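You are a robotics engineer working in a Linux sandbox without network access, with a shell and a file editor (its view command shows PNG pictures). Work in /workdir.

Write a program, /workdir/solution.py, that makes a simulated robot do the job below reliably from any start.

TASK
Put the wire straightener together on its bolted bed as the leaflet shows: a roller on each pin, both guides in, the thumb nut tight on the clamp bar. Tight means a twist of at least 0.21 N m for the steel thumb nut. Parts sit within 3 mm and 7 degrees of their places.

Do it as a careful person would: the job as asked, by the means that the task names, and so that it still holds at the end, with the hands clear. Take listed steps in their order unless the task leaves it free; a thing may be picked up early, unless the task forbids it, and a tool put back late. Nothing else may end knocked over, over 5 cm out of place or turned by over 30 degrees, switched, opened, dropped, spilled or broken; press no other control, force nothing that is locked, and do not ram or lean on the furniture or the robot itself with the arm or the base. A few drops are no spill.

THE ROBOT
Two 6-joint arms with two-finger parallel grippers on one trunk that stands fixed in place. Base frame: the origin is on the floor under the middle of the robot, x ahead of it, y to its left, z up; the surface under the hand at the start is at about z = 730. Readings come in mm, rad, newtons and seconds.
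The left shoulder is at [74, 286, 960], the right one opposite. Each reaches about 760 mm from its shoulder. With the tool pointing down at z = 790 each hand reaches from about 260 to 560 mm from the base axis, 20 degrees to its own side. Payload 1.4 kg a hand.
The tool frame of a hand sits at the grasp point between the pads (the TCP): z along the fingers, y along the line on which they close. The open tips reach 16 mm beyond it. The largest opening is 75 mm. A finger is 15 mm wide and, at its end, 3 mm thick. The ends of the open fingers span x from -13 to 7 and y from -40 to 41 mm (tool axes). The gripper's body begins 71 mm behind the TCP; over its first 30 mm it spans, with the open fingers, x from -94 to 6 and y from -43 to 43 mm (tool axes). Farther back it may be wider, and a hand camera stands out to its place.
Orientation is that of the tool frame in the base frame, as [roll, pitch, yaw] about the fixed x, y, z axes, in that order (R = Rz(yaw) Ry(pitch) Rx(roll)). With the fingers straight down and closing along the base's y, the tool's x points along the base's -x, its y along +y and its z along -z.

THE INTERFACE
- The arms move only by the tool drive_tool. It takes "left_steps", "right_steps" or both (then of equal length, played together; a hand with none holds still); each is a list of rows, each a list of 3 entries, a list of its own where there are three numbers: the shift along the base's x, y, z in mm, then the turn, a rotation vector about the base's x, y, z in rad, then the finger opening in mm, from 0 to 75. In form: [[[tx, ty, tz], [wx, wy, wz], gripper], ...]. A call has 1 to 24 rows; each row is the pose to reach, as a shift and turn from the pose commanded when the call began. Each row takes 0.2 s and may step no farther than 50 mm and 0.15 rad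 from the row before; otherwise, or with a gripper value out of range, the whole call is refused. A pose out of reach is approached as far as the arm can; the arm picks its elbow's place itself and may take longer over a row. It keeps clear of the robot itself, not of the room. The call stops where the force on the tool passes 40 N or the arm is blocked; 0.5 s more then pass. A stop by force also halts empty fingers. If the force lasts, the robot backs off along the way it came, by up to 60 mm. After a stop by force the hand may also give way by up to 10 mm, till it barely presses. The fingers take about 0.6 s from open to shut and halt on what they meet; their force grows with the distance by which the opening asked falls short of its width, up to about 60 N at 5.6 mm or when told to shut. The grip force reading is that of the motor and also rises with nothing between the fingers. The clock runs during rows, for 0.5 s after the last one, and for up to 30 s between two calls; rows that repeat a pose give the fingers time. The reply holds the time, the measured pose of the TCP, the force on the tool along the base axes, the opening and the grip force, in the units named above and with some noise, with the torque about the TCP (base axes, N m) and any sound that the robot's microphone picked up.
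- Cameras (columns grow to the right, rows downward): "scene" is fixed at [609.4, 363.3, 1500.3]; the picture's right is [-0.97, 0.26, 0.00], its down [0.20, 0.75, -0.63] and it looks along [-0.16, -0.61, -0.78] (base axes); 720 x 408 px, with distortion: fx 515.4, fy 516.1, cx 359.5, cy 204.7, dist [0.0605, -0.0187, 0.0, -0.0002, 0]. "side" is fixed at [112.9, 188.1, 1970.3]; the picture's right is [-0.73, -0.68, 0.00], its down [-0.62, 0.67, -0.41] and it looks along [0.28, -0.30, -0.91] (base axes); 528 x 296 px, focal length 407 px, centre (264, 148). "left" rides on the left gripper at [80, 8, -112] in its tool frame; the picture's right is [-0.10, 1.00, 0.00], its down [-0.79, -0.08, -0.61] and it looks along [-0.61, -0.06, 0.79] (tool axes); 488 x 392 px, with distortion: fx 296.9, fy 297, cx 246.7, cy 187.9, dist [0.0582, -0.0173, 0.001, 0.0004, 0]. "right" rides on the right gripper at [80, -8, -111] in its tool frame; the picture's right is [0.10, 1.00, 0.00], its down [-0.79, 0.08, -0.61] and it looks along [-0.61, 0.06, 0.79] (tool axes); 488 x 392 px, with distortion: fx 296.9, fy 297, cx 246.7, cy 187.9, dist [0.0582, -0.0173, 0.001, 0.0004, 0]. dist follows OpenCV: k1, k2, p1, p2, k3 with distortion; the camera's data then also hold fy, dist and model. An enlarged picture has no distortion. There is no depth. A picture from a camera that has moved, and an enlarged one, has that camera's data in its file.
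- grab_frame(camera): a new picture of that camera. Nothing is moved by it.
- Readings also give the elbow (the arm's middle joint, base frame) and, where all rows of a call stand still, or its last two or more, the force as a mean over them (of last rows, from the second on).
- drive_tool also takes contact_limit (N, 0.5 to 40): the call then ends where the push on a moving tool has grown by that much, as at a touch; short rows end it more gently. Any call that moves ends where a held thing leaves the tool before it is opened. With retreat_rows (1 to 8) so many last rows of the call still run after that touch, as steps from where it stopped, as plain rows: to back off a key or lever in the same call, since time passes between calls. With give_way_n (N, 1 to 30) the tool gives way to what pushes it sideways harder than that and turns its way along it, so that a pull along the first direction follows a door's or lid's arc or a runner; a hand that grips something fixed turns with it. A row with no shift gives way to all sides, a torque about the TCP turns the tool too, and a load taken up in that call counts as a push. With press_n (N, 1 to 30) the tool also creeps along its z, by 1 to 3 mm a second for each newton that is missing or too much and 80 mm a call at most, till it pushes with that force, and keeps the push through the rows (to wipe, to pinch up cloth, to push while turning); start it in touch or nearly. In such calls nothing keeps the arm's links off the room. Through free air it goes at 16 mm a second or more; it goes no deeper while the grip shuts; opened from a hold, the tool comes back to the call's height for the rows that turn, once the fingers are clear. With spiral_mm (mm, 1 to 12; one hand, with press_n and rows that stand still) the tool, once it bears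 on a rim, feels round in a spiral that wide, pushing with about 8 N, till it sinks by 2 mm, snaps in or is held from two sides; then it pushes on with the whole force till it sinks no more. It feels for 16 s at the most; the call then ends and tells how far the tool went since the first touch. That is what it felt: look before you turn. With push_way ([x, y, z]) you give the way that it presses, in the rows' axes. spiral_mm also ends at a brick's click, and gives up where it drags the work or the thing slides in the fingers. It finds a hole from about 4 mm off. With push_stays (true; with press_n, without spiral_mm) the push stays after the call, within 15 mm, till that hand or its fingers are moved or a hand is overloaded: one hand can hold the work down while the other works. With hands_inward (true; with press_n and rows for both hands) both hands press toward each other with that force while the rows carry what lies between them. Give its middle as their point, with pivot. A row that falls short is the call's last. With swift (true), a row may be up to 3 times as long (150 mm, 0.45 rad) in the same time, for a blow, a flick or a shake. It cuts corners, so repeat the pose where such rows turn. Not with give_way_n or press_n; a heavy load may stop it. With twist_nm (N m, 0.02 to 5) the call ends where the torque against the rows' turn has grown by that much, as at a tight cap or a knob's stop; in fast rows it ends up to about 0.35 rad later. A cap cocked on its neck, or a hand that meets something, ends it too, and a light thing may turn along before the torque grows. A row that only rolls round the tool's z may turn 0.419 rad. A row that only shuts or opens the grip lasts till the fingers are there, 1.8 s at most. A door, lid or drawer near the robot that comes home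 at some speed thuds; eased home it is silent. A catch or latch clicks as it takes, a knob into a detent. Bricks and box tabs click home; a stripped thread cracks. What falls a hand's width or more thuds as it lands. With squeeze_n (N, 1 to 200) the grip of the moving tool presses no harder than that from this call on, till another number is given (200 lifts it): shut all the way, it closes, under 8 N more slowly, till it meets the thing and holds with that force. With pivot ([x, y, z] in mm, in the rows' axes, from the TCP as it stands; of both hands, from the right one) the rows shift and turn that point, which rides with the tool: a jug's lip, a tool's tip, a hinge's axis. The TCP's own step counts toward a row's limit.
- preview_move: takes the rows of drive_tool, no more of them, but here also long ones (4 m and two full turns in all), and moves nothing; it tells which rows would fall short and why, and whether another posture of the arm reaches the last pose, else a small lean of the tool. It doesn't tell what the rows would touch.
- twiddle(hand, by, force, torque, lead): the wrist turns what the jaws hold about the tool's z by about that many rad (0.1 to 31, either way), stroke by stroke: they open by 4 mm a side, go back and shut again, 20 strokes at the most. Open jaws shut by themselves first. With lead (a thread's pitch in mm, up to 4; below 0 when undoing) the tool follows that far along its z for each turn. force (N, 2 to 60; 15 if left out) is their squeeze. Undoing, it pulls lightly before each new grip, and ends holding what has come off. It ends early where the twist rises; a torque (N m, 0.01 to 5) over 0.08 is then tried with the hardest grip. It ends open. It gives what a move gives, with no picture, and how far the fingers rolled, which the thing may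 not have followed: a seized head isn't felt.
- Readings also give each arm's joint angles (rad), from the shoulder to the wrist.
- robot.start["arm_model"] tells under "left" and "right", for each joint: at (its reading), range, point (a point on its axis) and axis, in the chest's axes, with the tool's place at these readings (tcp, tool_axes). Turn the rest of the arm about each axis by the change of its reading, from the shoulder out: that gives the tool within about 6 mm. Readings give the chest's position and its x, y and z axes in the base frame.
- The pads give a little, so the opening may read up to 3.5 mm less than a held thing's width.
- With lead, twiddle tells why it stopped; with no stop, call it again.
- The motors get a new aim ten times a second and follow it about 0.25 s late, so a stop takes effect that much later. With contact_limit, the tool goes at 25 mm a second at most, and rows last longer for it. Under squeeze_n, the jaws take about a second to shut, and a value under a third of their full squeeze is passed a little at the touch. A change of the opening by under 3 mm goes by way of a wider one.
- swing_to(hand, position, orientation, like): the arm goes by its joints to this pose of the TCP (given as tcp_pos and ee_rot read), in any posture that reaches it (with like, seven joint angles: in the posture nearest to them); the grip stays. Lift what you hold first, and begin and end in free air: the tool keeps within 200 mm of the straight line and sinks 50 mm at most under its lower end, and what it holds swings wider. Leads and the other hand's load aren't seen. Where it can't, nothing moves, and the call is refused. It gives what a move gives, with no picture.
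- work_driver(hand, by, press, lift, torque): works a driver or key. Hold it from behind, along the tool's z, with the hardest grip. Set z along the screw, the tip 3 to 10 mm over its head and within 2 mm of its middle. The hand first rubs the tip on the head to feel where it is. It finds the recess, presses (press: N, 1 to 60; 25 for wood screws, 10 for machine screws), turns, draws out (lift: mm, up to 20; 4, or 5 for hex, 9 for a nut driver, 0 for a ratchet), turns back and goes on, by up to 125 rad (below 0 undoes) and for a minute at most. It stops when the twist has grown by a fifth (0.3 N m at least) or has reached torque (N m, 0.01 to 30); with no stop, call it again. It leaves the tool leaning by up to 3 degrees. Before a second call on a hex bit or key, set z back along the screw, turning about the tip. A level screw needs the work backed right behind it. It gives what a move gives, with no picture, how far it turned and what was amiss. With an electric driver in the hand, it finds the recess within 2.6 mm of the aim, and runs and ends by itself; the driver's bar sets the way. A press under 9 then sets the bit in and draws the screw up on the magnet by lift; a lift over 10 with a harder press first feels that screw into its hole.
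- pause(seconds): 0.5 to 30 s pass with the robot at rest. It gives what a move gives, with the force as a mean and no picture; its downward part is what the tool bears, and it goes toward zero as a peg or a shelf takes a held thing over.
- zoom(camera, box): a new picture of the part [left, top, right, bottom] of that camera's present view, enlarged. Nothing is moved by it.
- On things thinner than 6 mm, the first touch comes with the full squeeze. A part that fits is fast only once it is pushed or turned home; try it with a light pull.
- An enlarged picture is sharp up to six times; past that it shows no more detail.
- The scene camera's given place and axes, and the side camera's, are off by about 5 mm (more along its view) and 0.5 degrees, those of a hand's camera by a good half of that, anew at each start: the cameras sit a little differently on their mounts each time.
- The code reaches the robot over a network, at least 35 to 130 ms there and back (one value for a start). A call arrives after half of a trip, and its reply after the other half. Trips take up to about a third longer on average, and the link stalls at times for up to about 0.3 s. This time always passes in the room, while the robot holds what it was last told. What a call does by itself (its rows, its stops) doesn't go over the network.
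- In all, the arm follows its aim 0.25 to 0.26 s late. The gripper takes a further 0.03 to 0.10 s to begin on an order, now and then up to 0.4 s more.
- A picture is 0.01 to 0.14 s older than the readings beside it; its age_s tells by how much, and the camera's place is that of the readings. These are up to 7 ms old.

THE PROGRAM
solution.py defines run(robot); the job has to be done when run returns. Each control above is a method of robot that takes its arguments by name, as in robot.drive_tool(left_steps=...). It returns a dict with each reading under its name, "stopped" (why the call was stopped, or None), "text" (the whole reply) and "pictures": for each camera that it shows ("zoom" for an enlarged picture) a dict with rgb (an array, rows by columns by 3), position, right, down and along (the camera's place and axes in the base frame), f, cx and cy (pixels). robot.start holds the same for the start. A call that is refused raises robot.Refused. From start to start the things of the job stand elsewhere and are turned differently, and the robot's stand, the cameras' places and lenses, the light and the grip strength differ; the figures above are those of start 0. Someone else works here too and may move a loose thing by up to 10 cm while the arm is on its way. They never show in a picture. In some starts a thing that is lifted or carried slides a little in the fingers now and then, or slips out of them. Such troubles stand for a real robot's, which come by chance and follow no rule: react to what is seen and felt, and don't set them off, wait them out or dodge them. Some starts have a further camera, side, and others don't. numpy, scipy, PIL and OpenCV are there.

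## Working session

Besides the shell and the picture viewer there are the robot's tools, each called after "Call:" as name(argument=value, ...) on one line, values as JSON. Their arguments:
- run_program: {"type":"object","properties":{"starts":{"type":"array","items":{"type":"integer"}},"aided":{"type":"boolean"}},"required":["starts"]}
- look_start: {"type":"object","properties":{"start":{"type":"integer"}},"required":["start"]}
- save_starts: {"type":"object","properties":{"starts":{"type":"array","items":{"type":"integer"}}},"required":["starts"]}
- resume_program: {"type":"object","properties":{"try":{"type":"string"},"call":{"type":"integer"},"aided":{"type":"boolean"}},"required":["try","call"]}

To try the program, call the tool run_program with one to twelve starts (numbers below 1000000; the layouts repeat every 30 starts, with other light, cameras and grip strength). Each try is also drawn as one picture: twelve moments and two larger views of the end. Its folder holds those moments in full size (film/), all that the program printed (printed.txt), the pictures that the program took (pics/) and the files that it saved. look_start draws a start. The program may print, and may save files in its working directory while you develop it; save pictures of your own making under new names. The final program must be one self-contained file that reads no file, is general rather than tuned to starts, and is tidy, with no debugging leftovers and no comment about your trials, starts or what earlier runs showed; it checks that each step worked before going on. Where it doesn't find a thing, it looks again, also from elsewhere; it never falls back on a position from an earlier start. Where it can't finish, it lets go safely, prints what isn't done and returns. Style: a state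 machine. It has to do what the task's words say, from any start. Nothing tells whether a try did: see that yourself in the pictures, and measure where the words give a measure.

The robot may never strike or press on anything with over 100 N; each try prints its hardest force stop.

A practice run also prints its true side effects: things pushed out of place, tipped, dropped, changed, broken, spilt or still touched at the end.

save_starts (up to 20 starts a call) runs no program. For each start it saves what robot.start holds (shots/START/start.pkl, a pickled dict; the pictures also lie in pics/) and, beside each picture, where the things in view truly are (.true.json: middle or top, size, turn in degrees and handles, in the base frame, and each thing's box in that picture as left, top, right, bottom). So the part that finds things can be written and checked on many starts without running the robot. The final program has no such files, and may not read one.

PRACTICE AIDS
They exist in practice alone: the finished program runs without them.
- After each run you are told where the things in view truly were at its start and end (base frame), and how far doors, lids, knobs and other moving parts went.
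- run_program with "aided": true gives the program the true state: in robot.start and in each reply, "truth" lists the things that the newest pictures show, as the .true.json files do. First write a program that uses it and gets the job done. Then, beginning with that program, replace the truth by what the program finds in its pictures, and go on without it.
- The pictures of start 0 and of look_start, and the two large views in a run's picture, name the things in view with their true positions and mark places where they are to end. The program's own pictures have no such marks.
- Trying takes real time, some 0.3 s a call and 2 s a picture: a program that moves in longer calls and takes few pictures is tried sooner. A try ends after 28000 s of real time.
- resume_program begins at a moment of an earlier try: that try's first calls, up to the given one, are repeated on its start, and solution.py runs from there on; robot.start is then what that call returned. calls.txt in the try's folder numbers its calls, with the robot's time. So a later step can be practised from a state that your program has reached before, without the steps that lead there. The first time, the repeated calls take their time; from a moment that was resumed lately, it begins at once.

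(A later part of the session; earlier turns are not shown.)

View /workdir/start0/pics/000_scene.png

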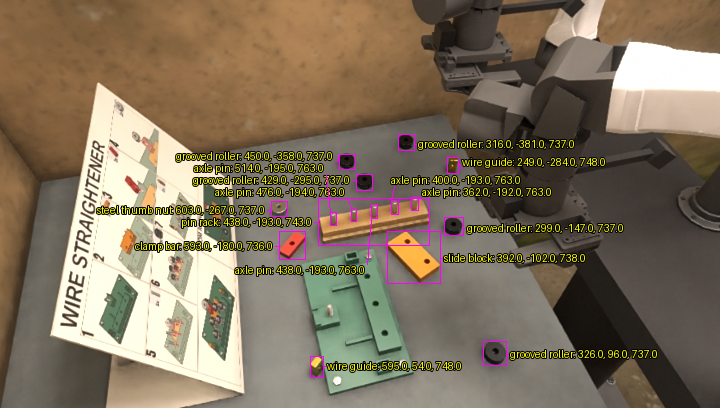

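```bash
cd /workdir; sed -n 1,75p runs/017_start11/log.txt | cut -c1-220; echo; grep -h "RESULT" runs/017_start12/log.txt | cut -c1-170 | head -60
```

```text
   1    0.0 room -318.0 -432.0
   1    0.0 SURVEY cpu 1
   2    4.2   travel l (-202.6 330.2 290.0 yaw 180 lean 0.0) miss [-1.2 0.3 -0.5 | -0.0 0.1 -0.1] F [ 2.2 -0.1  1.3] gap 75.3
   3    6.0   travel r (-206.0 -269.8 290.0 yaw 180 lean 0.0) miss [-0.2 0.0 -0.1 | 0.1 -0.0 -0.2] F [ 0.1  0.8 -1.6] gap 74.9
  11    6.0   loose ['roller -140,20 0.83', 'roller 26,-306 0.81', 'roller -11,-365 0.81', 'roller 79,-207 0.81', 'roller 118,-83 0.80', 'block -131,151 0.80', 'rack -68,-201 0.78', 'bar -150,-402 0.77', 'guide -69,-321 
  11    6.0 CHOOSE cpu 9
  11    6.0   PLAN guide right cost 0.2 width 10 pick (-69.2 -320.9 38.8 yaw 165 lean 10.0) place (-21.4 -99.0 51.0 yaw 180 lean 10.0) seat
  11    6.0 APPROACH cpu 9
  12   18.5   travel r (-106.2 -67.8 158.2 yaw -147 lean 30.0) miss [-1.5 0.4 -1.6 | -0.2 0.5 0.1] F [-1.  -0.3  0.3] gap 74.9
  13   18.5   camera pic 14 wide True sup 0.69 shown 0.93 [7.5 -10.8 1.1 | 1.0 0.8 1.2] sd [0.9 1.1 1.3 | 0.2 0.2 0.2]
  14   21.7   travel r (-34.6 -83.7 127.4 yaw -112 lean 25.0) miss [2.0 -0.4 1.3 | -0.1 -0.4 -0.3] F [-3.3 -0.1  0.3] gap 74.9
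  15   21.7   camera pic 16 wide True sup 0.67 shown 0.80 [1.0 0.5 1.1 | -0.7 0.6 0.2] sd [0.9 0.5 0.9 | 0.2 0.2 0.1]
  16   26.5   travel r (-90.5 3.9 127.4 yaw 178 lean 25.0) miss [-1.7 0.0 -0.8 | -0.0 0.3 0.5] F [-0.4 -0.2  0.6] gap 74.9
  17   26.5   camera pic 18 wide True sup 0.67 shown 0.98 [-1.9 0.5 -2.2 | 0.5 -0.5 0.2] sd [0.6 1.4 0.8 | 0.2 0.2 0.2]
  18   30.0   travel r (-27.4 -61.8 138.3 yaw -151 lean 21.5) miss [1.4 -1.0 1.4 | -0.3 -0.4 -0.1] F [-3.7 -1.6  0. ] gap 74.9
  19   30.0   camera pic 20 wide True sup 0.69 shown 0.86 [1.3 1.1 -0.8 | -0.5 -0.1 -0.2] sd [1.0 0.7 1.0 | 0.2 0.3 0.1]
  20   33.8   travel r (-121.6 -53.7 135.4 yaw -131 lean 49.7) miss [-1.9 0.1 -1.1 | -0.0 0.4 0.4] F [ 2.4  1.7 -0.1] gap 74.9
  21   33.8   camera pic 22 wide True sup 0.66 shown 0.72 [-0.7 -1.8 -1.1 | 0.6 0.3 0.8] sd [0.9 1.3 1.1 | 0.2 0.2 0.2]
  22   38.2   travel r (-69.2 -320.9 87.0 yaw 165 lean 10.0) miss [1.7 -1.5 -0.9 | -0.3 -0.2 0.3] F [-2.6 -0.3 -0.2] gap 17.9
  23   38.2   locate guide pic 24 score 0.80 [-2.3 0.0 -3.9 | -0.3 0.7 2.6] (-71.6 -320.9 14.0 yaw 78 lean 0.8)
  23   38.2    truth [ -80.2 -310.5   18. ] yaw 78 tilt 0
  23   38.2 GRASP cpu 11
  24   40.2   glide r (-71.2 -320.8 54.9 yaw 168 lean 9.4) miss [-1.3 0.3 -1.0 | 0.0 0.4 -0.3] F [-2.5 -0.2  0.5] gap 17.9
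  25   40.2   locate guide pic 26 score 0.79 [0.8 0.5 0.3 | 0.1 0.1 0.5] (-70.8 -320.4 14.2 yaw 79 lean 0.9)
  26   41.6   glide r (-70.4 -320.3 51.2 yaw 169 lean 9.3) miss [2.4 -0.5 0.5 | -0.1 -0.2 -0.3] F [0.6 0.1 1. ] gap 17.9
  27   42.9   glide r (-70.4 -320.3 51.2 yaw 169 lean 9.3) miss [-1.0 0.0 -0.4 | -0.0 0.1 -0.2] F [ 0.5 -0.6 -1.4] gap 17.9
  28   44.8   glide r (-70.4 -320.3 35.2 yaw 169 lean 9.3) miss [-0.1 -0.2 0.7 | -0.1 -0.1 -0.1] F [-0.4  0.7  1.4] gap 17.9
  29   46.0   fingers 0 -> 9.0 59.7 N, hand moved [0.1 0.3 -0.3 | 0.1 -0.1 0.1]
  30   47.8   glide r (-70.4 -320.3 109.8 yaw 169 lean 9.3) miss [0.4 0.1 -0.8 | -0.1 -0.3 -0.1] F [-0.2 -0.2 -1.4] gap 9.0
  30   47.8 CARRY cpu 11
  31   50.9   travel r (-21.4 -99.0 109.7 yaw 180 lean 10.2) miss [-1.4 0.3 1.6 | 0.3 0.2 0.3] F [-2.4 -1.4 -0.1] gap 9.0
  32   50.9   camera pic 33 wide False sup 0.74 shown 0.69 [0.9 1.4 -0.5 | 0.0 -0.2 -0.0] sd [0.7 0.7 0.7 | 0.2 0.2 0.1]
  33   50.9   fit GUIDE pic 34 sup 0.76 shown 0.73 [-0.2 0.3 -0.3 | 0.7 0.3 -0.6] sd [0.2 0.0 0.3 | 0.1 0.2 0.2]
  33   50.9 INSERT cpu 11
  34   53.8   glide r (-21.7 -99.6 73.4 yaw 179 lean 10.4) miss [1.0 -0.9 -0.4 | -0.1 -0.0 -0.0] F [-0.1  0.2  1.3] gap 9.0
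  35   55.2   glide r (-21.7 -99.6 78.4 yaw 179 lean 10.4) miss [-0.8 -0.4 0.5 | -0.2 0.3 0.1] F [ 3.3  1.8 -0.8] gap 9.0
  36   55.2   camera pic 37 wide False sup 0.72 shown 0.66 [0.0 -1.2 -1.2 | -0.2 0.1 -0.1] sd [0.5 0.6 0.6 | 0.2 0.2 0.1]
  37   55.2   fit GUIDE pic 38 sup 0.72 shown 0.83 [0.2 0.1 -0.1 | -0.3 0.4 -0.7] sd [0.2 0.0 0.3 | 0.1 0.2 0.2]
  38   57.0   glide r (-21.7 -99.6 73.4 yaw 179 lean 10.8) miss [0.5 0.8 0.5 | -0.1 -0.1 0.3] F [ 0.  -1.   0.4] gap 9.0
  39   58.6   glide r (-21.7 -99.6 68.4 yaw 179 lean 10.8) miss [0.0 0.3 -0.6 | 0.1 -0.2 0.1] F [-0.8  0.1  0.6] gap 9.0
  40   60.6   DEPTH guide 4.8 off [-1.3 -0.6] truth [-34.9 -89.7  44. ] yaw 89 tilt 1
  41   60.6   camera pic 42 wide False sup 0.71 shown 0.63 [0.1 1.0 1.8 | 0.1 -0.2 0.1] sd [0.4 0.5 0.6 | 0.2 0.2 0.1]
  41   60.6 RESULT guide D (0, 0) [ 0.2  0.4 -0.6] 4.8 seen 3.0 [-0.7  0.4] sup 0.71 truth [-34.9 -89.7  44. ] yaw 89 tilt 1
  42   62.5   glide r (-21.7 -99.6 73.4 yaw 179 lean 10.8) miss [-1.2 -0.5 -1.9 | -0.0 0.3 -0.0] F [-0.1 -0.9 -2.9] gap 9.0
  43   63.9   glide r (-21.7 -99.6 78.4 yaw 179 lean 10.8) miss [-0.2 -0.4 -0.9 | -0.0 0.0 -0.0] F [ 0.6  0.2 -1.6] gap 9.0
  44   63.9   camera pic 45 wide False sup 0.71 shown 0.66 [-0.7 0.9 -0.0 | 0.1 0.1 0.1] sd [0.5 0.6 0.6 | 0.2 0.2 0.1]
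  45   65.5   glide r (-21.7 -99.6 73.4 yaw 179 lean 10.8) miss [0.3 0.3 1.2 | 0.1 -0.0 0.0] F [-0.2  0.1  1.3] gap 9.0
  46   67.2   glide r (-21.7 -99.6 68.4 yaw 179 lean 10.8) miss [-0.1 0.1 -0.1 | 0.1 -0.0 -0.0] F [ 0.  -0.8  0.2] gap 9.0
  47   71.2   DEPTH guide 4.2 off [-0.4  1.4] truth [-33.9 -87.8  44. ] yaw 89 tilt 1
  48   71.2   camera pic 49 wide False sup 0.72 shown 0.63 [0.2 0.7 1.0 | 0.0 -0.2 0.1] sd [0.4 0.5 0.5 | 0.2 0.2 0.1]
  48   71.2 RESULT guide W (0, 0) [-0.1  0.1 -0.1] 4.2 seen 3.0 [0.1 2.3] sup 0.72 truth [-33.9 -87.8  44. ] yaw 89 tilt 1
  49   73.0   glide r (-21.7 -99.6 73.4 yaw 179 lean 10.8) miss [0.3 -0.2 -1.3 | 0.1 0.1 -0.2] F [-0.1  0.3 -2.3] gap 9.0
  50   74.7   glide r (-25.2 -103.6 79.3 yaw 176 lean 23.2) miss [-0.6 -0.5 -0.4 | -0.4 0.3 -0.3] F [ 2.7  1.9 -1.4] gap 9.0
  51   74.7   camera pic 52 wide False sup 0.69 shown 0.65 [-0.7 -0.6 1.0 | -0.2 -0.1 -0.0] sd [0.5 0.5 0.6 | 0.1 0.2 0.1]
  52   76.5   glide r (-25.2 -103.6 74.3 yaw 176 lean 23.2) miss [-0.1 -0.9 -0.1 | -0.2 -0.0 -0.1] F [-1.2  0.9  1.1] gap 9.0
  53   77.9   glide r (-25.2 -103.6 69.3 yaw 176 lean 23.2) miss [-0.7 0.7 0.3 | 0.3 0.1 0.1] F [-2.6 -1.6  0.6] gap 9.0
  54   81.8   DEPTH guide 3.7 off [5.5 3.1] truth [-26.9 -86.8  44. ] yaw 89 tilt 3
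  55   81.8   camera pic 56 wide False sup 0.71 shown 0.61 [1.9 0.4 0.9 | 0.4 -0.3 0.0] sd [0.4 0.5 0.5 | 0.2 0.2 0.1]
  55   81.8 RESULT guide T (0, 0) [-0.8  0.9  0.3] 3.7 seen 3.0 [7.6 3.8] sup 0.71 truth [-26.9 -86.8  44. ] yaw 89 tilt 3
  56   83.6   glide r (-21.7 -99.6 73.4 yaw 179 lean 10.8) miss [0.2 0.6 -0.5 | 0.3 -0.3 0.1] F [ 0.9  0.9 -2.3] gap 9.0
  57   85.0   glide r (-21.7 -99.6 78.4 yaw 179 lean 10.8) miss [0.2 0.6 1.0 | 0.1 0.1 0.1] F [-0.4  0.  -1.6] gap 9.0
  58   85.0   camera pic 59 wide False sup 0.72 shown 0.65 [0.9 0.0 -0.9 | 0.2 -0.0 -0.0] sd [0.5 0.6 0.6 | 0.2 0.2 0.1]
  59   85.0   fit GUIDE pic 60 sup 0.71 shown 0.77 [0.2 -0.1 -0.2 | 0.2 0.1 0.7] sd [0.2 0.0 0.3 | 0.1 0.2 0.2]
  60   87.0   glide r (-19.5 -99.6 73.2 yaw 179 lean 10.8) miss [-0.0 0.7 0.3 | 0.2 -0.1 0.1] F [ 0.4 -0.1  0.2] gap 9.0
  61   88.6   glide r (-19.5 -99.6 68.2 yaw 179 lean 10.8) miss [1.7 0.8 -0.6 | 0.1 -0.3 -0.1] F [-2.8 -0.9 -0.2] gap 9.0
  62   90.7   DEPTH guide 6.3 off [2.4 0.4] truth [-31.  -90.8  42. ] yaw 89 tilt 1
  63   90.7   camera pic 64 wide False sup 0.71 shown 0.62 [0.7 -0.3 1.1 | -0.1 -0.1 -0.1] sd [0.4 0.5 0.5 | 0.2 0.2 0.1]
  63   90.7 RESULT guide D (2, 0) [ 1.9  0.8 -0.6] 6.3 seen 5.2 [ 3.  -0.1] sup 0.71 truth [-31.  -90.8  42. ] yaw 89 tilt 1
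  64   92.5   glide r (-21.5 -99.6 73.2 yaw 179 lean 10.8) miss [-0.1 -0.5 -0.3 | -0.1 0.1 -0.0] F [ 0.8  0.1 -2. ] gap 9.0
  65   93.9   glide r (-21.5 -99.6 78.2 yaw 179 lean 10.8) miss [-0.4 0.0 -0.0 | -0.2 0.2 0.1] F [-0.1 -0.3 -1.9] gap 9.0
  66   93.9   camera pic 67 wide False sup 0.72 shown 0.66 [-0.2 0.1 -0.4 | -0.0 0.1 -0.0] sd [0.5 0.6 0.6 | 0.2 0.2 0.1]
  67   95.7   glide r (-19.5 -99.6 73.2 yaw 179 lean 10.8) miss [-0.5 -0.1 0.2 | -0.0 0.2 -0.1] F [-0.6  0.3  0.4] gap 9.0
  68   97.3   glide r (-19.5 -99.6 68.2 yaw 179 lean 10.8) miss [0.7 -0.1 0.9 | -0.1 -0.2 -0.1] F [-0.5 -0.1  1.2] gap 9.0
  69  101.2   DEPTH guide 4.3 off [0.7 1. ] truth [-32.9 -87.8  44. ] yaw 90 tilt 1
  70  101.2   camera pic 71 wide False sup 0.72 shown 0.64 [-0.4 1.7 1.1 | 0.1 -0.2 0.3] sd [0.4 0.5 0.5 | 0.2 0.2 0.1]

  39   59.5 RESULT pin D (0, 0) [0.6 0.1 1. ] 7.1 seen 6.2 [ 0.2 -0.1] sup 0.67 truth [-48.2  -5.2  40. ] yaw -51 tilt 0
  46   69.6 RESULT pin W (0, 0) [0.7 0.8 1.3] 6.0 seen 4.9 [0.2 0.4] sup 0.66 truth [-48.2  -5.2  42. ] yaw -51 tilt 0
  53   79.8 RESULT pin T (0, 0) [1.4 1.2 3. ] 2.4 seen -0.5 [8.4 5.2] sup 0.67 truth [-41.2  -0.3  47. ] yaw -51 tilt 1
  61   87.9 RESULT pin D (2, 0) [0.2 1.  0.5] 2.3 seen -0.4 [ 2.5 -0. ] sup 0.66 truth [-46.2  -5.2  47. ] yaw -51 tilt 0
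  68   98.4 RESULT pin W (2, 0) [-0.5  0.6  0.6] 1.3 seen -0.4 [6.3 1.8] sup 0.67 truth [-42.2  -3.3  47. ] yaw -51 tilt 1
  75  108.7 RESULT pin T (2, 0) [-0.3  0.1 -0.3] 2.9 seen -0.4 [10.   5.3] sup 0.67 truth [-39.2  -0.3  47. ] yaw -50 tilt 2
  83  117.3 RESULT pin D (0, 2) [ 0.  -0.4 -0.5] 2.0 seen -0.5 [0.6 2.1] sup 0.67 truth [-48.2  -3.2  47. ] yaw -50 tilt 1
  90  127.5 RESULT pin W (0, 2) [0.7 0.9 1.3] 1.9 seen -0.5 [5.1 3.5] sup 0.65 truth [-44.2  -1.2  47. ] yaw -50 tilt 1
  97  137.8 RESULT pin T (0, 2) [-0.3 -0.5 -0.2] 2.2 seen -0.6 [9.1 8.6] sup 0.67 truth [-40.1   2.7  47. ] yaw -50 tilt 1
 105  145.9 RESULT pin D (-2, 0) [-0.4  0.1 -0.1] 5.6 seen 4.0 [ 0. -0.] sup 0.66 truth [-48.2  -5.2  43. ] yaw -50 tilt 0
 112  156.4 RESULT pin W (-2, 0) [-0.3 -0.4 -0.4] 1.4 seen -0.5 [1.  1.8] sup 0.66 truth [-48.2  -3.2  47. ] yaw -50 tilt 0
 119  166.3 RESULT pin T (-2, 0) [0.8 1.  2. ] 2.2 seen -0.5 [6.4 4.8] sup 0.66 truth [-43.2  -1.3  47. ] yaw -50 tilt 1
 127  174.3 RESULT pin D (0, -2) [ 0.1 -0.3  1.2] 2.4 seen -0.4 [ 0.7 -2.3] sup 0.66 truth [-48.2  -7.2  47. ] yaw -50 tilt 1
 134  184.4 RESULT pin W (0, -2) [0.6 0.2 2.1] 1.8 seen -0.5 [ 3.3 -0.2] sup 0.66 truth [-45.2  -5.2  47. ] yaw -50 tilt 0
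 141  194.3 RESULT pin T (0, -2) [-0.1  0.1 -0.3] 2.1 seen -0.5 [9.  4.5] sup 0.68 truth [-40.2  -1.3  47. ] yaw -50 tilt 2
 149  202.6 RESULT pin D (1.5, 1.5) [-0.  -0.4  0.3] 2.1 seen -0.5 [1.7 1.2] sup 0.66 truth [-47.2  -4.2  47. ] yaw -50 tilt 0
 156  213.3 RESULT pin W (1.5, 1.5) [ 0.7 -0.9  0.2] 2.1 seen -0.4 [1.2 1.3] sup 0.66 truth [-47.2  -4.2  47. ] yaw -50 tilt 1
 163  223.7 RESULT pin T (1.5, 1.5) [-0.6 -0.3 -0.1] 2.2 seen -0.5 [9.9 7.2] sup 0.66 truth [-39.1   1.7  47. ] yaw -50 tilt 1
 171  232.2 RESULT pin D (-1.5, -1.5) [-1.  -0.3 -1.7] 2.2 seen -0.4 [ 0.3 -1.3] sup 0.66 truth [-48.2  -6.2  47. ] yaw -50 tilt 0
 178  241.8 RESULT pin W (-1.5, -1.5) [-0.5 -0.2 -0.1] 1.4 seen -0.4 [2.3 0.9] sup 0.67 truth [-47.2  -4.2  47. ] yaw -50 tilt 1
 185  251.8 RESULT pin T (-1.5, -1.5) [0.1 0.1 0.5] 2.2 seen -0.4 [8.4 5.1] sup 0.67 truth [-41.2  -0.3  47. ] yaw -50 tilt 2
 193  260.2 RESULT pin D (0, 0) [-0.3  0.2 -0. ] 6.8 seen 5.1 [0.2 0.3] sup 0.66 truth [-48.2  -5.2  41. ] yaw -50 tilt 1
 200  270.4 RESULT pin W (0, 0) [-0.1 -0.3  0.5] 6.7 seen 5.8 [ 0.1 -0.2] sup 0.67 truth [-48.2  -5.2  41. ] yaw -50 tilt 1
 207  280.7 RESULT pin T (0, 0) [-0.2 -0.2  0.1] 2.3 seen -0.5 [7.8 6.4] sup 0.68 truth [-41.2   0.7  47. ] yaw -49 tilt 1
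 215  290.8 RESULT pin T (0, 0) [1.  0.4 1. ] 2.2 seen -0.5 [8.3 6.5] sup 0.67 truth [-41.2   0.7  47. ] yaw -49 tilt 2
 222  301.3 RESULT pin T (0, 0) [-0.7  0.5  0. ] 2.3 seen -0.5 [8.6 5.3] sup 0.66 truth [-40.2  -0.3  47. ] yaw -49 tilt 2
 229  311.2 RESULT pin T (0, 0) [2.  0.6 1.7] 2.3 seen -0.5 [9.1 5.4] sup 0.67 truth [-40.2  -0.3  47. ] yaw -49 tilt 2
 237  321.4 RESULT pin T (0, 0) [-0.5  0.3  0.7] 1.9 seen -0.4 [9.7 5.8] sup 0.68 truth [-39.2  -0.3  47. ] yaw -49 tilt 2
 239  323.5 RESULT home 4.1 seen -0.4 [9.9 5.9] sup 0.67 truth [-39.2  -0.3  47. ] yaw -49 tilt 2
 280  385.4 RESULT roller D (0, 0) [-7.6 -5.9 -5.3] 9.3 seen 8.8 [-3.6 -1.6] sup 0.68 truth [-54.2  -8.2  52. ] yaw -9 tilt 1
 287  395.7 RESULT roller W (0, 0) [-1.5 -1.  -1.4] 5.4 seen 4.5 [-1.5  2.2] sup 0.70 truth [-52.2  -4.2  57. ] yaw -9 tilt 2
 294  405.6 RESULT roller T (0, 0) [0.1 0.6 1.3] 7.0 seen 6.1 [ 2.4 -0.3] sup 0.69 truth [-48.2  -7.2  55. ] yaw -10 tilt 3
 302  414.0 RESULT roller D (2, 0) [0.2 1.5 0.3] 6.8 seen 5.3 [ 2.1 -0.5] sup 0.68 truth [-49.2  -7.2  56. ] yaw -10 tilt 2
 309  424.5 RESULT roller W (2, 0) [-0.4 -0.2 -0.2] 5.8 seen 5.2 [-0.3  1.7] sup 0.69 truth [-51.2  -5.2  56. ] yaw -10 tilt 2
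 316  434.8 RESULT roller T (2, 0) [-0.6  0.5  0.2] 5.9 seen 5.2 [ 5.1 -0.3] sup 0.69 truth [-46.2  -7.2  56. ] yaw -10 tilt 2
 324  443.0 RESULT roller D (0, 2) [ 1.8 -1.6  1.6] 6.5 seen 4.9 [1.2 2.9] sup 0.69 truth [-49.2  -4.2  56. ] yaw -10 tilt 2
 331  453.4 RESULT roller W (0, 2) [-0.  -0.4 -0.5] 6.7 seen 6.8 [-0.8  2.9] sup 0.69 truth [-51.2  -4.2  54. ] yaw -10 tilt 2
 338  463.3 RESULT roller T (0, 2) [0.2 0.3 1.5] 5.4 seen 4.2 [4.6 2.9] sup 0.71 truth [-46.2  -4.2  57. ] yaw -10 tilt 2
 346  471.6 RESULT roller D (-2, 0) [ 0.2 -0.9 -2.7] 5.6 seen 4.2 [1.4 1.8] sup 0.70 truth [-49.2  -5.2  57. ] yaw -10 tilt 3
 353  481.8 RESULT roller W (-2, 0) [2.1 0.8 0.9] 5.0 seen 4.1 [-4.   1.9] sup 0.68 truth [-55.2  -5.2  57. ] yaw -10 tilt 2
 360  491.5 RESULT roller T (-2, 0) [-0.   0.5  2. ] 5.6 seen 4.9 [ 0.4 -0.1] sup 0.69 truth [-50.2  -7.2  56. ] yaw -10 tilt 2
 368  499.7 RESULT roller D (0, -2) [ 0.2 -0.2 -0.1] 5.5 seen 3.8 [ 1.4 -1.3] sup 0.68 truth [-49.2  -8.2  57. ] yaw -11 tilt 2
 375  509.5 RESULT roller W (0, -2) [1.3 0.1 1.4] 4.6 seen 3.6 [-1.1 -0.7] sup 0.68 truth [-52.2  -7.2  58. ] yaw -10 tilt 2
 382  519.4 RESULT roller T (0, -2) [-0.7  1.3  2.1] 6.0 seen 5.2 [ 3.  -2.3] sup 0.68 truth [-48.2  -9.2  56. ] yaw -11 tilt 2
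 390  528.0 RESULT roller D (1.5, 1.5) [ 0.3 -0.7  0.1] 7.0 seen 5.4 [2.8 2.1] sup 0.70 truth [-48.2  -4.2  56. ] yaw -11 tilt 2
 397  538.7 RESULT roller W (1.5, 1.5) [ 0.5 -0.1  0.2] 5.5 seen 4.7 [0.9 4.1] sup 0.70 truth [-50.2  -2.2  56. ] yaw -11 tilt 2
 404  548.6 RESULT roller T (1.5, 1.5) [0.8 0.4 1.9] 5.5 seen 4.6 [4.9 1.5] sup 0.70 truth [-46.2  -5.2  56. ] yaw -11 tilt 2
 412  557.0 RESULT roller D (-1.5, -1.5) [-0.3 -0.9  0.5] 6.0 seen 4.7 [-1.3 -0.1] sup 0.68 truth [-52.2  -7.2  57. ] yaw -11 tilt 2
 419  567.0 RESULT roller W (-1.5, -1.5) [-0.4  0.4  0.1] 3.3 seen 2.0 [-1.5  0.6] sup 0.70 truth [-52.2  -6.2  59. ] yaw -11 tilt 2
 426  576.9 RESULT roller T (-1.5, -1.5) [-0.1  0.4  1.1] 4.6 seen 3.0 [2.4 0. ] sup 0.69 truth [-48.2  -7.2  58. ] yaw -11 tilt 3
 434  585.5 RESULT roller D (0, 0) [0.7 1.  1.5] 6.0 seen 4.5 [1.1 0.9] sup 0.70 truth [-50.2  -6.2  57. ] yaw -11 tilt 2
 441  595.7 RESULT roller W (0, 0) [0.  0.2 0.8] 7.0 seen 7.0 [-1.4  1.1] sup 0.68 truth [-52.2  -5.2  54. ] yaw -11 tilt 2
 448  605.6 RESULT roller T (0, 0) [0.9 0.6 1. ] 6.5 seen 6.0 [ 2.8 -0.8] sup 0.68 truth [-48.2  -7.2  55. ] yaw -11 tilt 2
 456  615.4 RESULT roller T (0, 0) [-1.3 -0.1  1.9] 3.3 seen 2.1 [4.6 0.8] sup 0.70 truth [-46.2  -6.2  59. ] yaw -12 tilt 3
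 463  625.1 RESULT roller T (0, 0) [ 0.5 -0.2  1.3] 5.1 seen 4.5 [2.7 0. ] sup 0.68 truth [-48.2  -7.2  57. ] yaw -12 tilt 2
 465  626.8 RESULT home 12.4 seen 11.3 [3.2 0.3] sup 0.70 truth [-48.2  -6.2  50. ] yaw -12 tilt 3
 499  681.0 RESULT guide T (0, 0) [ 0.2 -0.5  1.1] 4.6 seen 2.0 [3.9 2.9] sup 0.73 truth [-31.8  96.7  44. ] yaw 92 tilt 1
 506  691.3 RESULT guide T (0, 0) [-0.2  0.3  1.3] 4.5 seen 1.9 [4.2 2.7] sup 0.73 truth [-31.8  96.7  44. ] yaw 92 tilt 2
 513  701.6 RESULT guide T (0, 0) [-0.5  0.5  1. ] 4.4 seen 2.0 [3.7 3.3] sup 0.73 truth [-32.8  96.7  44. ] yaw 91 tilt 2
 521  712.2 RESULT guide T (0, 0) [-0.2  1.7  1.2] 8.1 seen 6.7 [ 2.3 -0.2] sup 0.73 truth [-33.8  93.7  40. ] yaw 92 tilt 1
```

```bash
cd /workdir; grep -n "RESULT\|NUT\|sweep\|nut at\|Setback\|TEXT\|STOP" runs/017_start17/log.txt | cut -c1-200 | sed -n 1,120p; ls dev pics | head -40
```

```text
42:  41   60.8 RESULT block T (0, 0) [-1.  -1.6 -2.2] 3.0 seen 1.6 [ 0.4 -0.9] sup 0.63 truth [-1.5 14.2 32. ] yaw -90 tilt 8
50:  48   70.9 RESULT block T (2, 0) [-1.8 -1.3  0.2] 0.1 seen -0.1 [ 4.  -0.9] sup 0.39 truth [ 1.5 18.2 37. ] yaw -90 tilt 9
58:  55   81.2 RESULT block T (0, 2) [ 1.1  0.5 -0.8] 5.2 seen 5.0 [ 0.8 -2.9] sup 0.38 truth [-1.5 16.2 30. ] yaw -90 tilt 8
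67:  63   91.4 RESULT block T (-2, 0) [-1.1 -0.7 -0.9] 4.6 seen 2.6 [-0.5 -0.3] sup 0.64 truth [-2.5 15.2 31. ] yaw -90 tilt 8
75:  70  101.3 RESULT block T (0, -2) [-0.9 -0.6 -0.3] -0.6 seen -0.7 [ 3.7 -0.9] sup 0.37 truth [ 0.5 19.2 37. ] yaw -89 tilt 9
83:  77  111.4 RESULT block T (1.5, 1.5) [ 1.  -0.3  2.2] -0.1 seen -0.2 [3.5 0.8] sup 0.40 truth [ 0.6 21.2 37. ] yaw -89 tilt 9
92:  85  121.2 RESULT block T (-1.5, -1.5) [0.6 0.3 1. ] 6.8 seen 6.0 [-0.4 -0.3] sup 0.63 truth [-2.5 15.2 28. ] yaw -90 tilt 8
100:  92  131.5 RESULT block T (0, 0) [0.7 0.  2. ] -0.0 seen -0.2 [ 1.2 -0.2] sup 0.38 truth [-1.5 20.2 37. ] yaw -89 tilt 9
108:  99  141.4 RESULT block T (0, 0) [ 0.1 -0.1  0.1] 4.9 seen 3.6 [ 0.4 -0.6] sup 0.64 truth [-1.5 14.2 30. ] yaw -90 tilt 8
144: 122  170.8 RESULT bar D (0, 0) [-0.1 -0.6 -0.6] 2.3 seen 0.8 [-0.2 -2.3] sup 0.66 truth [32.5 13.9 58. ] yaw 90 tilt 0
152: 129  180.3 RESULT bar T (0, 0) [ 0.3 -0.8  2. ] 2.3 seen 0.1 [ 9.  -0.1] sup 0.64 truth [40.5 14.9 58. ] yaw 90 tilt 2
160: 136  188.7 RESULT bar D (2, 0) [-1.2 -0.1  0.4] 5.9 seen 4.1 [1.6 0.7] sup 0.64 truth [34.5 15.9 54. ] yaw 90 tilt 0
169: 144  198.8 RESULT bar T (2, 0) [3.  2.2 2.3] 2.7 seen 0.5 [10.7  1. ] sup 0.65 truth [42.5 16.9 58. ] yaw 90 tilt 2
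177: 151  206.9 RESULT bar D (0, 2) [ 1.4 -1.1  3. ] 3.3 seen 1.0 [0.4 1.7] sup 0.65 truth [32.5 16.9 58. ] yaw 90 tilt 0
185: 158  216.9 RESULT bar T (0, 2) [ 0.1 -0.3  0.6] 3.7 seen 1.5 [2.4 1.3] sup 0.64 truth [34.5 16.9 57. ] yaw 90 tilt 1
194: 166  224.9 RESULT bar D (-2, 0) [-0.6 -0.6  0.9] 3.3 seen 0.8 [-0.4  0.7] sup 0.67 truth [31.5 15.9 58. ] yaw 90 tilt 1
202: 173  234.6 RESULT bar T (-2, 0) [0.1 0.3 1.7] 4.9 seen 3.4 [ 0.8 -0.3] sup 0.63 truth [33.5 14.9 55. ] yaw 90 tilt 2
210: 180  243.2 RESULT bar D (0, -2) [ 0.3 -0.5  0.5] 2.8 seen 0.4 [-0.3 -1.4] sup 0.64 truth [32.5 12.9 58. ] yaw 90 tilt 1
219: 188  253.0 RESULT bar T (0, -2) [-0.1 -0.1  1.7] 2.1 seen 0.2 [10.6  0.6] sup 0.66 truth [41.5 15.9 58. ] yaw 90 tilt 2
227: 195  261.0 RESULT bar D (1.5, 1.5) [-0.2  0.2  1.1] 3.6 seen 1.0 [1.6 1.9] sup 0.66 truth [33.5 17.9 58. ] yaw 90 tilt 0
235: 202  270.9 RESULT bar T (1.5, 1.5) [-0.2  0.3  0.8] 2.6 seen 0.3 [10.9  1.8] sup 0.66 truth [42.5 16.9 58. ] yaw 90 tilt 2
244: 210  279.1 RESULT bar D (-1.5, -1.5) [-0.9 -0.5 -0.6] 3.0 seen 0.9 [-1.3 -1.3] sup 0.65 truth [30.5 14.  58. ] yaw 90 tilt 1
252: 217  288.8 RESULT bar T (-1.5, -1.5) [ 0.9 -0.2  2. ] 2.8 seen 0.0 [8.9 0.2] sup 0.66 truth [40.5 14.9 58. ] yaw 90 tilt 2
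260: 224  296.9 RESULT bar D (0, 0) [0.2 0.4 1.8] 6.1 seen 3.7 [1.  0.7] sup 0.64 truth [33.5 14.9 55. ] yaw 90 tilt 1
269: 232  306.4 RESULT bar T (0, 0) [0.8 0.5 1.6] 2.6 seen 0.3 [9.7 0.7] sup 0.67 truth [40.5 15.9 58. ] yaw 90 tilt 2
277: 239  316.1 RESULT bar T (0, 0) [-0.1 -0.3  0.4] 2.7 seen 0.5 [9.1 1.1] sup 0.64 truth [40.5 16.9 58. ] yaw 90 tilt 2
286: 246  325.8 RESULT bar T (0, 0) [ 0.1 -0.1 -0.4] 2.6 seen 0.4 [9.6 0.9] sup 0.67 truth [41.5 15.9 58. ] yaw 90 tilt 2
296: 254  335.6 RESULT bar T (0, 0) [0.2 0.  0.5] 2.2 seen 0.1 [11.2  1.6] sup 0.65 truth [42.5 16.9 59. ] yaw 90 tilt 3
305: 261  345.2 RESULT bar T (0, 0) [ 0.5 -1.3  1. ] 2.2 seen 0.3 [11.   1.1] sup 0.66 truth [42.5 15.9 59. ] yaw 90 tilt 3
309: 263  349.7 RESULT lugs 8.6 seen 8.4 [12.2  0.3] sup 0.28 truth [45.5 16.8 58. ] yaw 91 tilt 2
334: 278  368.2   fit NUT pic 279 sup 0.73 shown 0.83 [0.1 0.1 -0.0 | 0.0 0.3 -0.2] sd [0.1 0.0 0.2 | 0.8 0.2 1.7]
339: 282  371.6   fit NUT pic 283 sup 0.72 shown 0.84 [0.2 0.1 -0.3 | -0.1 -0.0 0.5] sd [0.1 0.0 0.2 | 0.8 0.2 1.7]
344: 286  377.9 RESULT nut T (0, 0) [-0.4  0.6 -0.2] 2.9 seen 2.1 [ 3.2 10.2] sup 0.64 truth [37.6 26.9 57. ] yaw 62 tilt 2
353: 293  387.6 RESULT nut T (0, 0) [0.1 0.5 1. ] 2.7 seen 1.3 [ 3.6 10. ] sup 0.64 truth [37.6 25.9 57. ] yaw 62 tilt 2
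362: 300  397.4 RESULT nut T (0, 0) [ 0.9 -0.   1.1] 3.2 seen 1.7 [ 2.8 10.4] sup 0.64 truth [36.6 26.9 57. ] yaw 62 tilt 2
367: 304  400.6   fit NUT pic 305 sup 0.72 shown 0.84 [0.0 0.0 0.0 | 0.0 0.0 -0.1] sd [0.1 0.0 0.2 | 0.8 0.2 1.7]
372: 308  407.1 RESULT nut T (0, 0) [0.8 1.  1.4] 6.6 seen 6.6 [-0.4 -0.2] sup 0.66 truth [33.5 15.9 53. ] yaw 61 tilt 0
377: 309  408.6   sweep -115.0 5.0
378: 311  415.0   NUT first [-1.2 0.5 1.0 | 0.1 0.7 0.5] F [-4.6 -4.2  1.5] Mz 0.06 gap 28.4 truth [33.5 15.9 53. ] yaw -52 tilt 0
382: 313  416.3   sweep -65.0 70.0 (-4.0 -1.7 14.6 yaw -157 lean 35.0)
388: 320  426.6   fit NUT pic 321 sup 0.77 shown 1.00 [-0.0 -1.1 0.3 | -0.5 -0.1 0.0] sd [0.0 0.2 0.1 | 0.1 0.1 1.0]
389: 320  426.6   nut at (38.0 -1.1 53.3 yaw 0 lean 0.5) 53.0
391: 323  435.1   NUT stroke 0 [-0.5 1.9 -3.2 | 0.3 0.7 0.9] F [-4.2 -3.1  0.3] Mz 0.09 gap 28.6 truth [33.5 15.9 52. ] yaw 174 tilt 0
394: 329  452.1   NUT stroke 1 [-0.2 0.8 1.2 | -0.3 0.5 1.3] F [-3.2 -2.9  2.3] Mz 0.09 gap 28.2 truth [33.5 15.9 52. ] yaw 41 tilt 0
397: 335  469.1   NUT stroke 2 [-0.8 1.6 -0.3 | -0.0 0.7 0.8] F [-3.5 -3.6  1.8] Mz 0.08 gap 28.1 truth [33.5 15.9 51. ] yaw -89 tilt 0
400: 341  486.0   NUT stroke 3 [-0.4 0.9 0.5 | -0.2 0.7 0.6] F [-4.5 -2.9  2.8] Mz 0.10 gap 28.6 truth [33.5 15.9 51. ] yaw 137 tilt 0
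403: 346  494.5   fit NUT pic 347 sup 0.76 shown 1.00 [0.2 -0.7 -0.3 | -0.4 -0.2 -0.0] sd [0.0 0.2 0.1 | 0.1 0.1 1.0]
404: 346  494.5   nut at (38.2 -0.7 51.1 yaw 0 lean 0.4) 51.4
406: 349  503.0   NUT stroke 4 [-0.5 1.8 0.9 | 0.0 0.5 1.1] F [-2.6 -3.   3.2] Mz 0.07 gap 27.9 truth [33.5 15.9 50. ] yaw 4 tilt 0
409: 355  519.6   NUT stroke 5 [-0.1 1.5 0.4 | -0.3 0.2 1.2] F [-2.6 -3.   0.9] Mz 0.07 gap 28.9 truth [33.5 15.9 50. ] yaw -126 tilt 0
412: 361  536.5   NUT stroke 6 [-0.3 2.0 -0.4 | -0.0 0.4 0.7] F [-3.4 -3.3  0.2] Mz 0.10 gap 28.5 truth [33.5 15.9 49. ] yaw 101 tilt 0
415: 367  553.3   NUT stroke 7 [0.4 1.0 0.1 | -0.2 0.5 1.0] F [1.7 1.3 2.6] Mz 0.06 gap 28.0 truth [33.5 15.9 49. ] yaw -30 tilt 0
418: 372  561.8   fit NUT pic 373 sup 0.76 shown 1.00 [0.3 -0.6 -0.0 | -0.4 -0.2 0.0] sd [0.0 0.2 0.1 | 0.1 0.1 1.0]
419: 372  561.8   nut at (38.3 -0.6 49.2 yaw 0 lean 0.4) 49.3
421: 375  570.3   NUT stroke 8 [0.3 1.4 -0.0 | -0.2 0.2 1.4] F [-1.7 -2.2  0.8] Mz 0.06 gap 28.8 truth [33.5 15.9 48. ] yaw -162 tilt 0
424: 381  587.0   NUT stroke 9 [-0.7 2.1 -1.4 | -0.0 0.3 1.4] F [-1.2 -2.1 -0.7] Mz 0.07 gap 27.9 truth [33.5 15.9 48. ] yaw 65 tilt 0
427: 387  603.6   NUT stroke 10 [0.1 0.9 0.4 | -0.5 0.3 1.1] F [-1.8 -2.7  1. ] Mz 0.01 gap 28.6 truth [33.5 15.9 48. ] yaw -64 tilt 0
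430: 393  620.5   NUT stroke 11 [0.5 0.5 -0.4 | -0.1 0.6 0.9] F [-4.  -3.7  0.4] Mz 0.06 gap 28.7 truth [33.5 15.9 47. ] yaw 164 tilt 0
433: 398  628.8   fit NUT pic 399 sup 0.75 shown 1.00 [-0.2 -0.8 0.1 | -0.4 0.0 -0.0] sd [0.0 0.2 0.1 | 0.1 0.1 1.0]
434: 398  628.8   nut at (37.8 -0.8 47.4 yaw -0 lean 0.4) 47.4
436: 401  637.3   NUT stroke 12 [0.4 0.7 0.3 | -0.5 0.3 1.0] F [-2.8 -2.3  0.7] Mz 0.05 gap 28.1 truth [33.5 15.9 47. ] yaw 33 tilt 0
439: 407  654.0   NUT stroke 13 [-0.3 1.2 -0.7 | -0.2 0.5 1.2] F [-3.2 -2.   1. ] Mz 0.08 gap 28.7 truth [33.5 15.9 46. ] yaw -97 tilt 0
442: 412  662.5   fit NUT pic 413 sup 0.74 shown 1.00 [0.3 -0.2 -0.0 | -0.2 -0.3 0.0] sd [0.0 0.2 0.1 | 0.1 0.2 1.0]
443: 412  662.5   nut at (38.3 -0.2 46.5 yaw 0 lean 0.4) 46.5
445: 414  666.1   NUT step 58 [0.6 0.7 0.5 | 0.1 -0.3 1.0] F [ 4.1 -0.6  2.6] Mz 0.09 gap 28.6 truth [33.5 15.9 46. ] yaw -105 tilt 0
446: 415  668.3   NUT step 46 [0.5 0.8 0.4 | 0.1 -0.5 0.5] F [ 1.9 -0.7  3.5] Mz 0.05 gap 28.6 truth [33.5 15.9 46. ] yaw -117 tilt 0
447: 416  670.5   NUT step 34 [0.5 0.6 0.1 | 0.0 -0.3 0.9] F [-1.8 -1.4  3. ] Mz 0.05 gap 28.6 truth [33.5 15.9 46. ] yaw -129 tilt 0
448: 417  672.6   NUT step 22 [0.5 0.5 0.0 | -0.1 -0.1 1.0] F [-4.1 -2.2  1.9] Mz 0.05 gap 28.6 truth [33.5 15.9 46. ] yaw -140 tilt 0
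449: 418  674.8   NUT step 10 [0.3 0.7 0.3 | -0.1 -0.2 0.5] F [ 2.2 -1.1  3.7] Mz 0.08 gap 28.6 truth [33.5 15.9 46. ] yaw -153 tilt 0
450: 419  677.0   NUT step -2 [0.4 0.6 0.3 | -0.2 -0.2 0.6] F [-1.5 -1.1  1.2] Mz 0.11 gap 28.6 truth [33.5 15.9 46. ] yaw -165 tilt 0
451: 420  679.1   NUT step -14 [0.2 0.3 -0.2 | -0.1 0.0 0.8] F [0.4 0.7 1.8] Mz 0.09 gap 28.6 truth [33.5 15.9 46. ] yaw -177 tilt 0
452: 421  681.5   NUT step -26 [0.5 0.1 -0.2 | -0.1 -0.0 0.8] F [-3.6 -2.1  1. ] Mz 0.10 gap 28.6 truth [33.5 15.9 46. ] yaw 171 tilt 0
453: 422  683.7   NUT step -38 [0.3 0.4 -0.4 | -0.2 0.1 0.9] F [-3.4 -2.9  1.1] Mz 0.10 gap 28.6 truth [33.5 15.9 46. ] yaw 159 tilt 0
454: 423  685.9   NUT step -50 [0.0 0.6 -0.2 | -0.2 0.2 0.7] F [-3.5 -2.4  1.2] Mz 0.04 gap 28.6 truth [33.5 15.9 46. ] yaw 147 tilt 0
455: 424  688.0   NUT step -62 [0.3 0.9 0.0 | -0.1 0.4 0.5] F [-3.7 -3.5  0.5] Mz 0.09 gap 28.6 truth [33.5 15.9 46. ] yaw 135 tilt 0
456: 425  689.4   NUT step -65 [0.1 1.2 0.1 | 0.1 0.3 1.2] F [-3.2 -1.9  0. ] Mz 0.08 gap 28.6 truth [33.5 15.9 46. ] yaw 132 tilt 0
459: 430  697.9   fit NUT pic 431 sup 0.74 shown 1.00 [-0.1 -0.6 0.1 | -0.3 -0.0 -0.0] sd [0.0 0.2 0.1 | 0.1 0.2 1.0]
460: 430  697.9   nut at (37.9 -0.6 46.1 yaw 0 lean 0.3) 46.0
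462: 432  701.5   NUT step 58 [-0.0 1.0 0.2 | 0.4 -0.2 0.6] F [ 4.3 -0.9  2.4] Mz 0.06 gap 28.3 truth [33.5 15.9 46. ] yaw 124 tilt 0
463: 433  703.6   NUT step 46 [0.2 0.9 -0.1 | 0.3 -0.1 0.9] F [-4.8 -2.7  1. ] Mz 0.03 gap 28.3 truth [33.5 15.9 46. ] yaw 112 tilt 0
464: 434  705.8   NUT step 34 [0.2 1.2 0.3 | 0.2 -0.1 0.5] F [3.1 0.1 2.6] Mz 0.09 gap 28.3 truth [33.5 15.9 46. ] yaw 100 tilt 0
465: 435  708.0   NUT step 22 [0.3 1.2 0.2 | 0.1 -0.0 0.8] F [ 0.9 -0.5  4.3] Mz 0.10 gap 28.3 truth [33.5 15.9 46. ] yaw 88 tilt 0
466: 436  710.1   NUT step 10 [0.3 1.2 0.4 | 0.1 -0.4 0.7] F [ 0.  -2.5  1.5] Mz 0.23 gap 28.3 truth [33.5 15.9 46. ] yaw 76 tilt 0
467: 437  712.3   NUT step -2 [0.0 1.1 0.0 | -0.0 -0.2 1.7] F [ 0.7 -1.2  2. ] Mz 0.35 gap 28.3 truth [33.5 15.9 45. ] yaw 65 tilt 0
468: 438  714.5   NUT step -14 [0.2 1.0 -0.0 | -1.2 0.1 4.7] F [ 2.4 -2.   5.2] Mz 1.04 gap 28.4 truth [33.5 15.9 45. ] yaw 61 tilt 0
469: 439  715.9   NUT step -17 [-0.3 1.2 -0.0 | -1.3 0.1 5.4] F [-0.9 -5.4  1.5] Mz 1.21 gap 28.5 truth [33.5 15.9 45. ] yaw 61 tilt 0
470: 440  717.2   NUT step -20 [-0.5 1.2 0.0 | -1.4 0.3 5.2] F [-2.  -4.9  0.2] Mz 1.19 gap 28.5 truth [33.5 15.9 45. ] yaw 61 tilt 0
471: 441  718.6   NUT step -23 [-1.1 1.2 -0.2 | -1.2 0.3 5.0] F [-3.4 -4.8  1.8] Mz 1.08 gap 28.7 truth [33.5 15.9 45. ] yaw 61 tilt 0
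477: 445  722.3   fit NUT pic 446 sup 0.75 shown 1.00 [-0.1 0.7 0.3 | -0.9 -0.1 0.0] sd [0.6 0.1 0.4 | 0.5 0.5 2.0]
dev:
ba.pkl
base.py
beds.pkl
cal.pkl
e1.py
e2.py
e3.py
e4.py
e5.py
fit0.py
kin0.py
m1.py
m2.py
m3.py
m4.py
m5.py
m6.py
m7.py
m8.py
m9.py
show.py

pics:
```

```bash
cd /workdir; grep -l "left the tool" runs/*/log.txt runs/*/calls.txt runs/*/printed.txt 2>/dev/null; for f in $(grep -l "left the tool" runs/*/log.txt); do echo == $f; grep -B4 -A6 "left the tool" $f | cut -c1-190; done; cat runs/01[4-7]*/printed.txt | sort | uniq -c | sort -rn | head -20
```

```text
runs/011_start1/log.txt
runs/017_start12/log.txt
runs/017_start4/log.txt
== runs/011_start1/log.txt
 171  246.8   glide r (73.1 -311.3 31.0 yaw 141 lean 9.7) miss [-0.2 -0.0 0.9 | -0.0 0.0 -0.0] F [-0.1 -0.2  1. ] gap 18.0
 172  247.9   fingers 0 -> 9.3 56.9 N, hand moved [-0.5 0.3 -0.2 | 0.1 -0.1 0.1]
 173  249.7   glide r (73.1 -311.2 108.0 yaw 141 lean 9.9) miss [-1.5 -0.0 -0.1 | -0.0 0.2 -0.1] F [ 1.  -1.1 -2. ] gap 0.0
 173  249.7 CARRY cpu 38
 174  250.7   STOPPED stopped in row 2 (right hand): the held thing left the tool; the commanded pose is now the measured one
 174  250.7   travel r (-21.6 -99.3 107.9 yaw 180 lean 9.7) miss [93.0 -210.2 1.8 | -1.4 0.4 -38.9] F [-5.3  0.1 -0.8] gap 0.0
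 175  251.8   fingers 18 -> 18.0 0.1 N, hand moved [1.2 0.1 -0.3 | -0.1 0.1 -0.0]
 176  253.0   glide r (72.6 -309.3 109.4 yaw 141 lean 9.8) miss [1.5 -0.1 0.2 | -0.0 -0.0 0.0] F [-6.4  0.2 -1. ] gap 18.0
 176  253.0 SURVEY cpu 38
 177  256.8   travel r (-198.3 -276.4 290.0 yaw 180 lean 0.0) miss [-1.5 0.2 -0.3 | -0.7 0.2 -0.2] F [ 1.4 -0.3  1.7] gap 75.0
 184  256.8   loose ['roller -246,-39 0.81', 'roller -116,-239 0.78', 'roller 111,-370 0.78', 'guide -118,137 0.77', 'roller -138,-376 0.74', 'reel -130,315 0.74', 'nut 87,-172 0.69', 'reel 
== runs/017_start12/log.txt
 249  341.0   glide r (-147.5 57.4 18.7 yaw -126 lean 13.3) miss [0.8 0.0 1.1 | 0.1 -0.3 -0.2] F [-0.4 -0.6  0.7] gap 39.8
 250  342.2   fingers 0 -> 30.8 56.0 N, hand moved [-0.4 0.5 -0.4 | -0.1 0.1 0.0]
 251  343.9   glide r (-147.5 57.5 92.4 yaw -126 lean 13.3) miss [0.5 0.0 -2.5 | -0.0 -0.1 0.0] F [ 0.6  0.4 -2.5] gap 0.0
 251  343.9 CARRY cpu 23
 252  344.7   STOPPED stopped in row 1 (right hand): the held thing left the tool; the commanded pose is now the measured one
 252  344.7   travel r (-36.8 -0.2 91.9 yaw -150 lean 15.1) miss [-111.7 56.5 -1.5 | -1.7 1.3 23.8] F [1.5 0.5 0.1] gap 0.0
 253  345.9   fingers 40 -> 39.9 0.1 N, hand moved [0.1 0.9 0.3 | 0.2 -0.1 0.1]
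 254  347.1   glide r (-148.0 57.3 90.7 yaw -126 lean 13.2) miss [-0.4 0.8 0.5 | -0.0 -0.0 0.1] F [-0.6 -0.6  0.1] gap 39.9
 254  347.1 SURVEY cpu 23
 255  351.7   travel r (-258.2 -284.5 290.0 yaw 180 lean 0.0) miss [-1.5 0.6 0.7 | -0.1 -0.0 0.0] F [1.7 1.5 1.1] gap 74.8
 261  351.7   loose ['roller -147,55 0.81', 'block -144,198 0.80', 'roller 97,-114 0.80', 'roller -28,-325 0.80', 'roller -95,-291 0.80', 'bar -142,-381 0.80', 'roller -215,-318 0.79', 'guid
== runs/017_start4/log.txt
  96  145.6   glide l (6.9 17.4 71.3 yaw 90 lean 54.0) miss [0.7 3.3 -5.0 | 0.8 0.1 0.4] F [ 6.4 -2.2 -5.9] gap 43.9
  97  145.6   camera pic 98 wide False sup 0.64 shown 0.46 [0.3 0.2 0.1 | -0.0 -0.0 0.1] sd [0.4 0.2 0.3 | 0.1 0.1 0.1]
  98  147.2   glide l (6.9 17.4 66.3 yaw 90 lean 54.0) miss [1.3 -1.0 1.5 | 0.2 -0.0 0.1] F [-4.2  2.3 -3.7] gap 43.9
  99  148.8   glide l (6.9 17.4 61.3 yaw 90 lean 54.0) miss [0.1 0.9 -0.6 | 0.3 0.3 0.2] F [-5.   2.1 -3.3] gap 43.9
 100  152.5   STOPPED stopped in row 15 (left hand): the held thing left the tool; the commanded pose is now the measured one
 100  152.5   DEPTH slide block -0.4 off [ 5.4 -2.2] truth [-5.1 -8.1 29. ] yaw -96 tilt 19
 101  152.5   camera pic 102 wide False sup 0.37 shown 0.47 [3.9 6.0 1.9 | -0.5 2.0 0.0] sd [0.4 0.3 0.2 | 0.1 0.1 0.2]
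 101  152.5 RESULT block T (0, 0) [-0.   1.1 -0.6] -0.4 seen -1.1 [ 4.3 -1.9] sup 0.37 truth [-5.1 -8.1 29. ] yaw -96 tilt 19
 101  152.5   DEPTH slide block -1.1 off [ 4.3 -1.9] truth [-5.1 -8.1 29. ] yaw -96 tilt 19
 102  154.3   glide l (2.9 15.2 61.6 yaw 90 lean 44.0) miss [3.4 -11.4 13.3 | -3.5 -1.6 -1.2] F [-6.   1.8  1. ] gap 0.0
 103  155.9   glide l (6.9 17.4 71.3 yaw 90 lean 54.0) miss [3.5 -3.9 3.5 | -1.4 -0.8 -0.6] F [ 3.4 -1.8 -0.5] gap 0.0
      7 Setback: no slide block is in sight and in reach
      6 Setback: the slide block does not sit right
      6 Setback: the clamp bar does not sit right
      5 Setback: the thumb nut does not sit right
      4 Setback: the guide does not sit right
      3 Setback: the pin does not sit right
      2 Setback: the thumb nut has moved
      2 Setback: the roller does not sit right
      1 Setback: the slide block slipped out
      1 Setback: the slide block has moved
      1 Setback: the roller slipped out
```

```bash
cd /workdir; ls runs/017_start12; ls runs/017_start12/film | head -20; for r in runs/01[5-7]*; do echo $r $(grep -c "GRASP cpu" $r/log.txt) $(grep -c "CARRY cpu" $r/log.txt) $(grep -c "left the tool" $r/log.txt) $(grep -c Setback $r/printed.txt); done; grep -h "fit [A-Z]* pic" runs/01[5-7]*/log.txt | grep -v "sup 0.[0-4]" | awk '{print}' | grep "sd \[0.[0-3] 0.0" | awk '{gsub(/\[/,"");gsub(/\]/,""); if ($11*$11+$13*$13>4 || $16*$16>9) print}' | cut -c1-150 | head -30
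```

```text
calls.txt
drives.pkl
film
film.png
log.txt
pics
printed.txt
rec.pkl
solution.py
00_0s.png
01_35s.png
02_59s.png
03_98s.png
04_128s.png
05_186s.png
06_230s.png
07_318s.png
08_390s.png
09_539s.png
10_629s.png
11_723s.png
runs/015_start0 3 3 0 3
runs/015_start1 3 2 0 4
runs/015_start17 3 3 0 3
runs/015_start4 3 3 0 2
runs/016_start0 1 1 0 1
runs/016_start1 1 0 0 4
runs/016_start11 1 1 0 0
runs/016_start12 1 1 0 1
runs/016_start17 1 1 0 1
runs/016_start2 1 1 0 0
runs/016_start3 1 1 0 1
runs/016_start4 2 1 0 2
runs/016_start5 1 1 0 0
runs/017_start0 3 3 0 3
runs/017_start11 1 1 0 1
runs/017_start12 4 4 1 3
runs/017_start17 3 3 0 1
runs/017_start2 1 1 0 1
runs/017_start4 1 1 1 4
runs/017_start5 3 3 0 3
  31   49.8   fit BLOCK pic 32 sup 0.67 shown 1.00 -2.4 0.1 -0.1 | 0.2 -0.2 0.1 sd 0.1 0.0 0.1 | 0.1 0.1 0.1
 491  669.7   fit GUIDE pic 492 sup 0.79 shown 0.62 1.3 -0.3 -2.7 | 0.9 -1.3 0.5 sd 0.2 0.0 0.3 | 0.1 0.2 0.2
  61   94.5   fit BLOCK pic 62 sup 0.66 shown 1.00 1.7 -0.0 1.3 | -0.0 4.3 -0.2 sd 0.1 0.0 0.1 | 0.1 0.0 0.1
  33   49.7   fit PIN pic 34 sup 0.50 shown 0.76 -1.3 0.2 0.7 | 0.2 4.4 -1.0 sd 0.3 0.0 0.5 | 0.8 0.3 1.8
```

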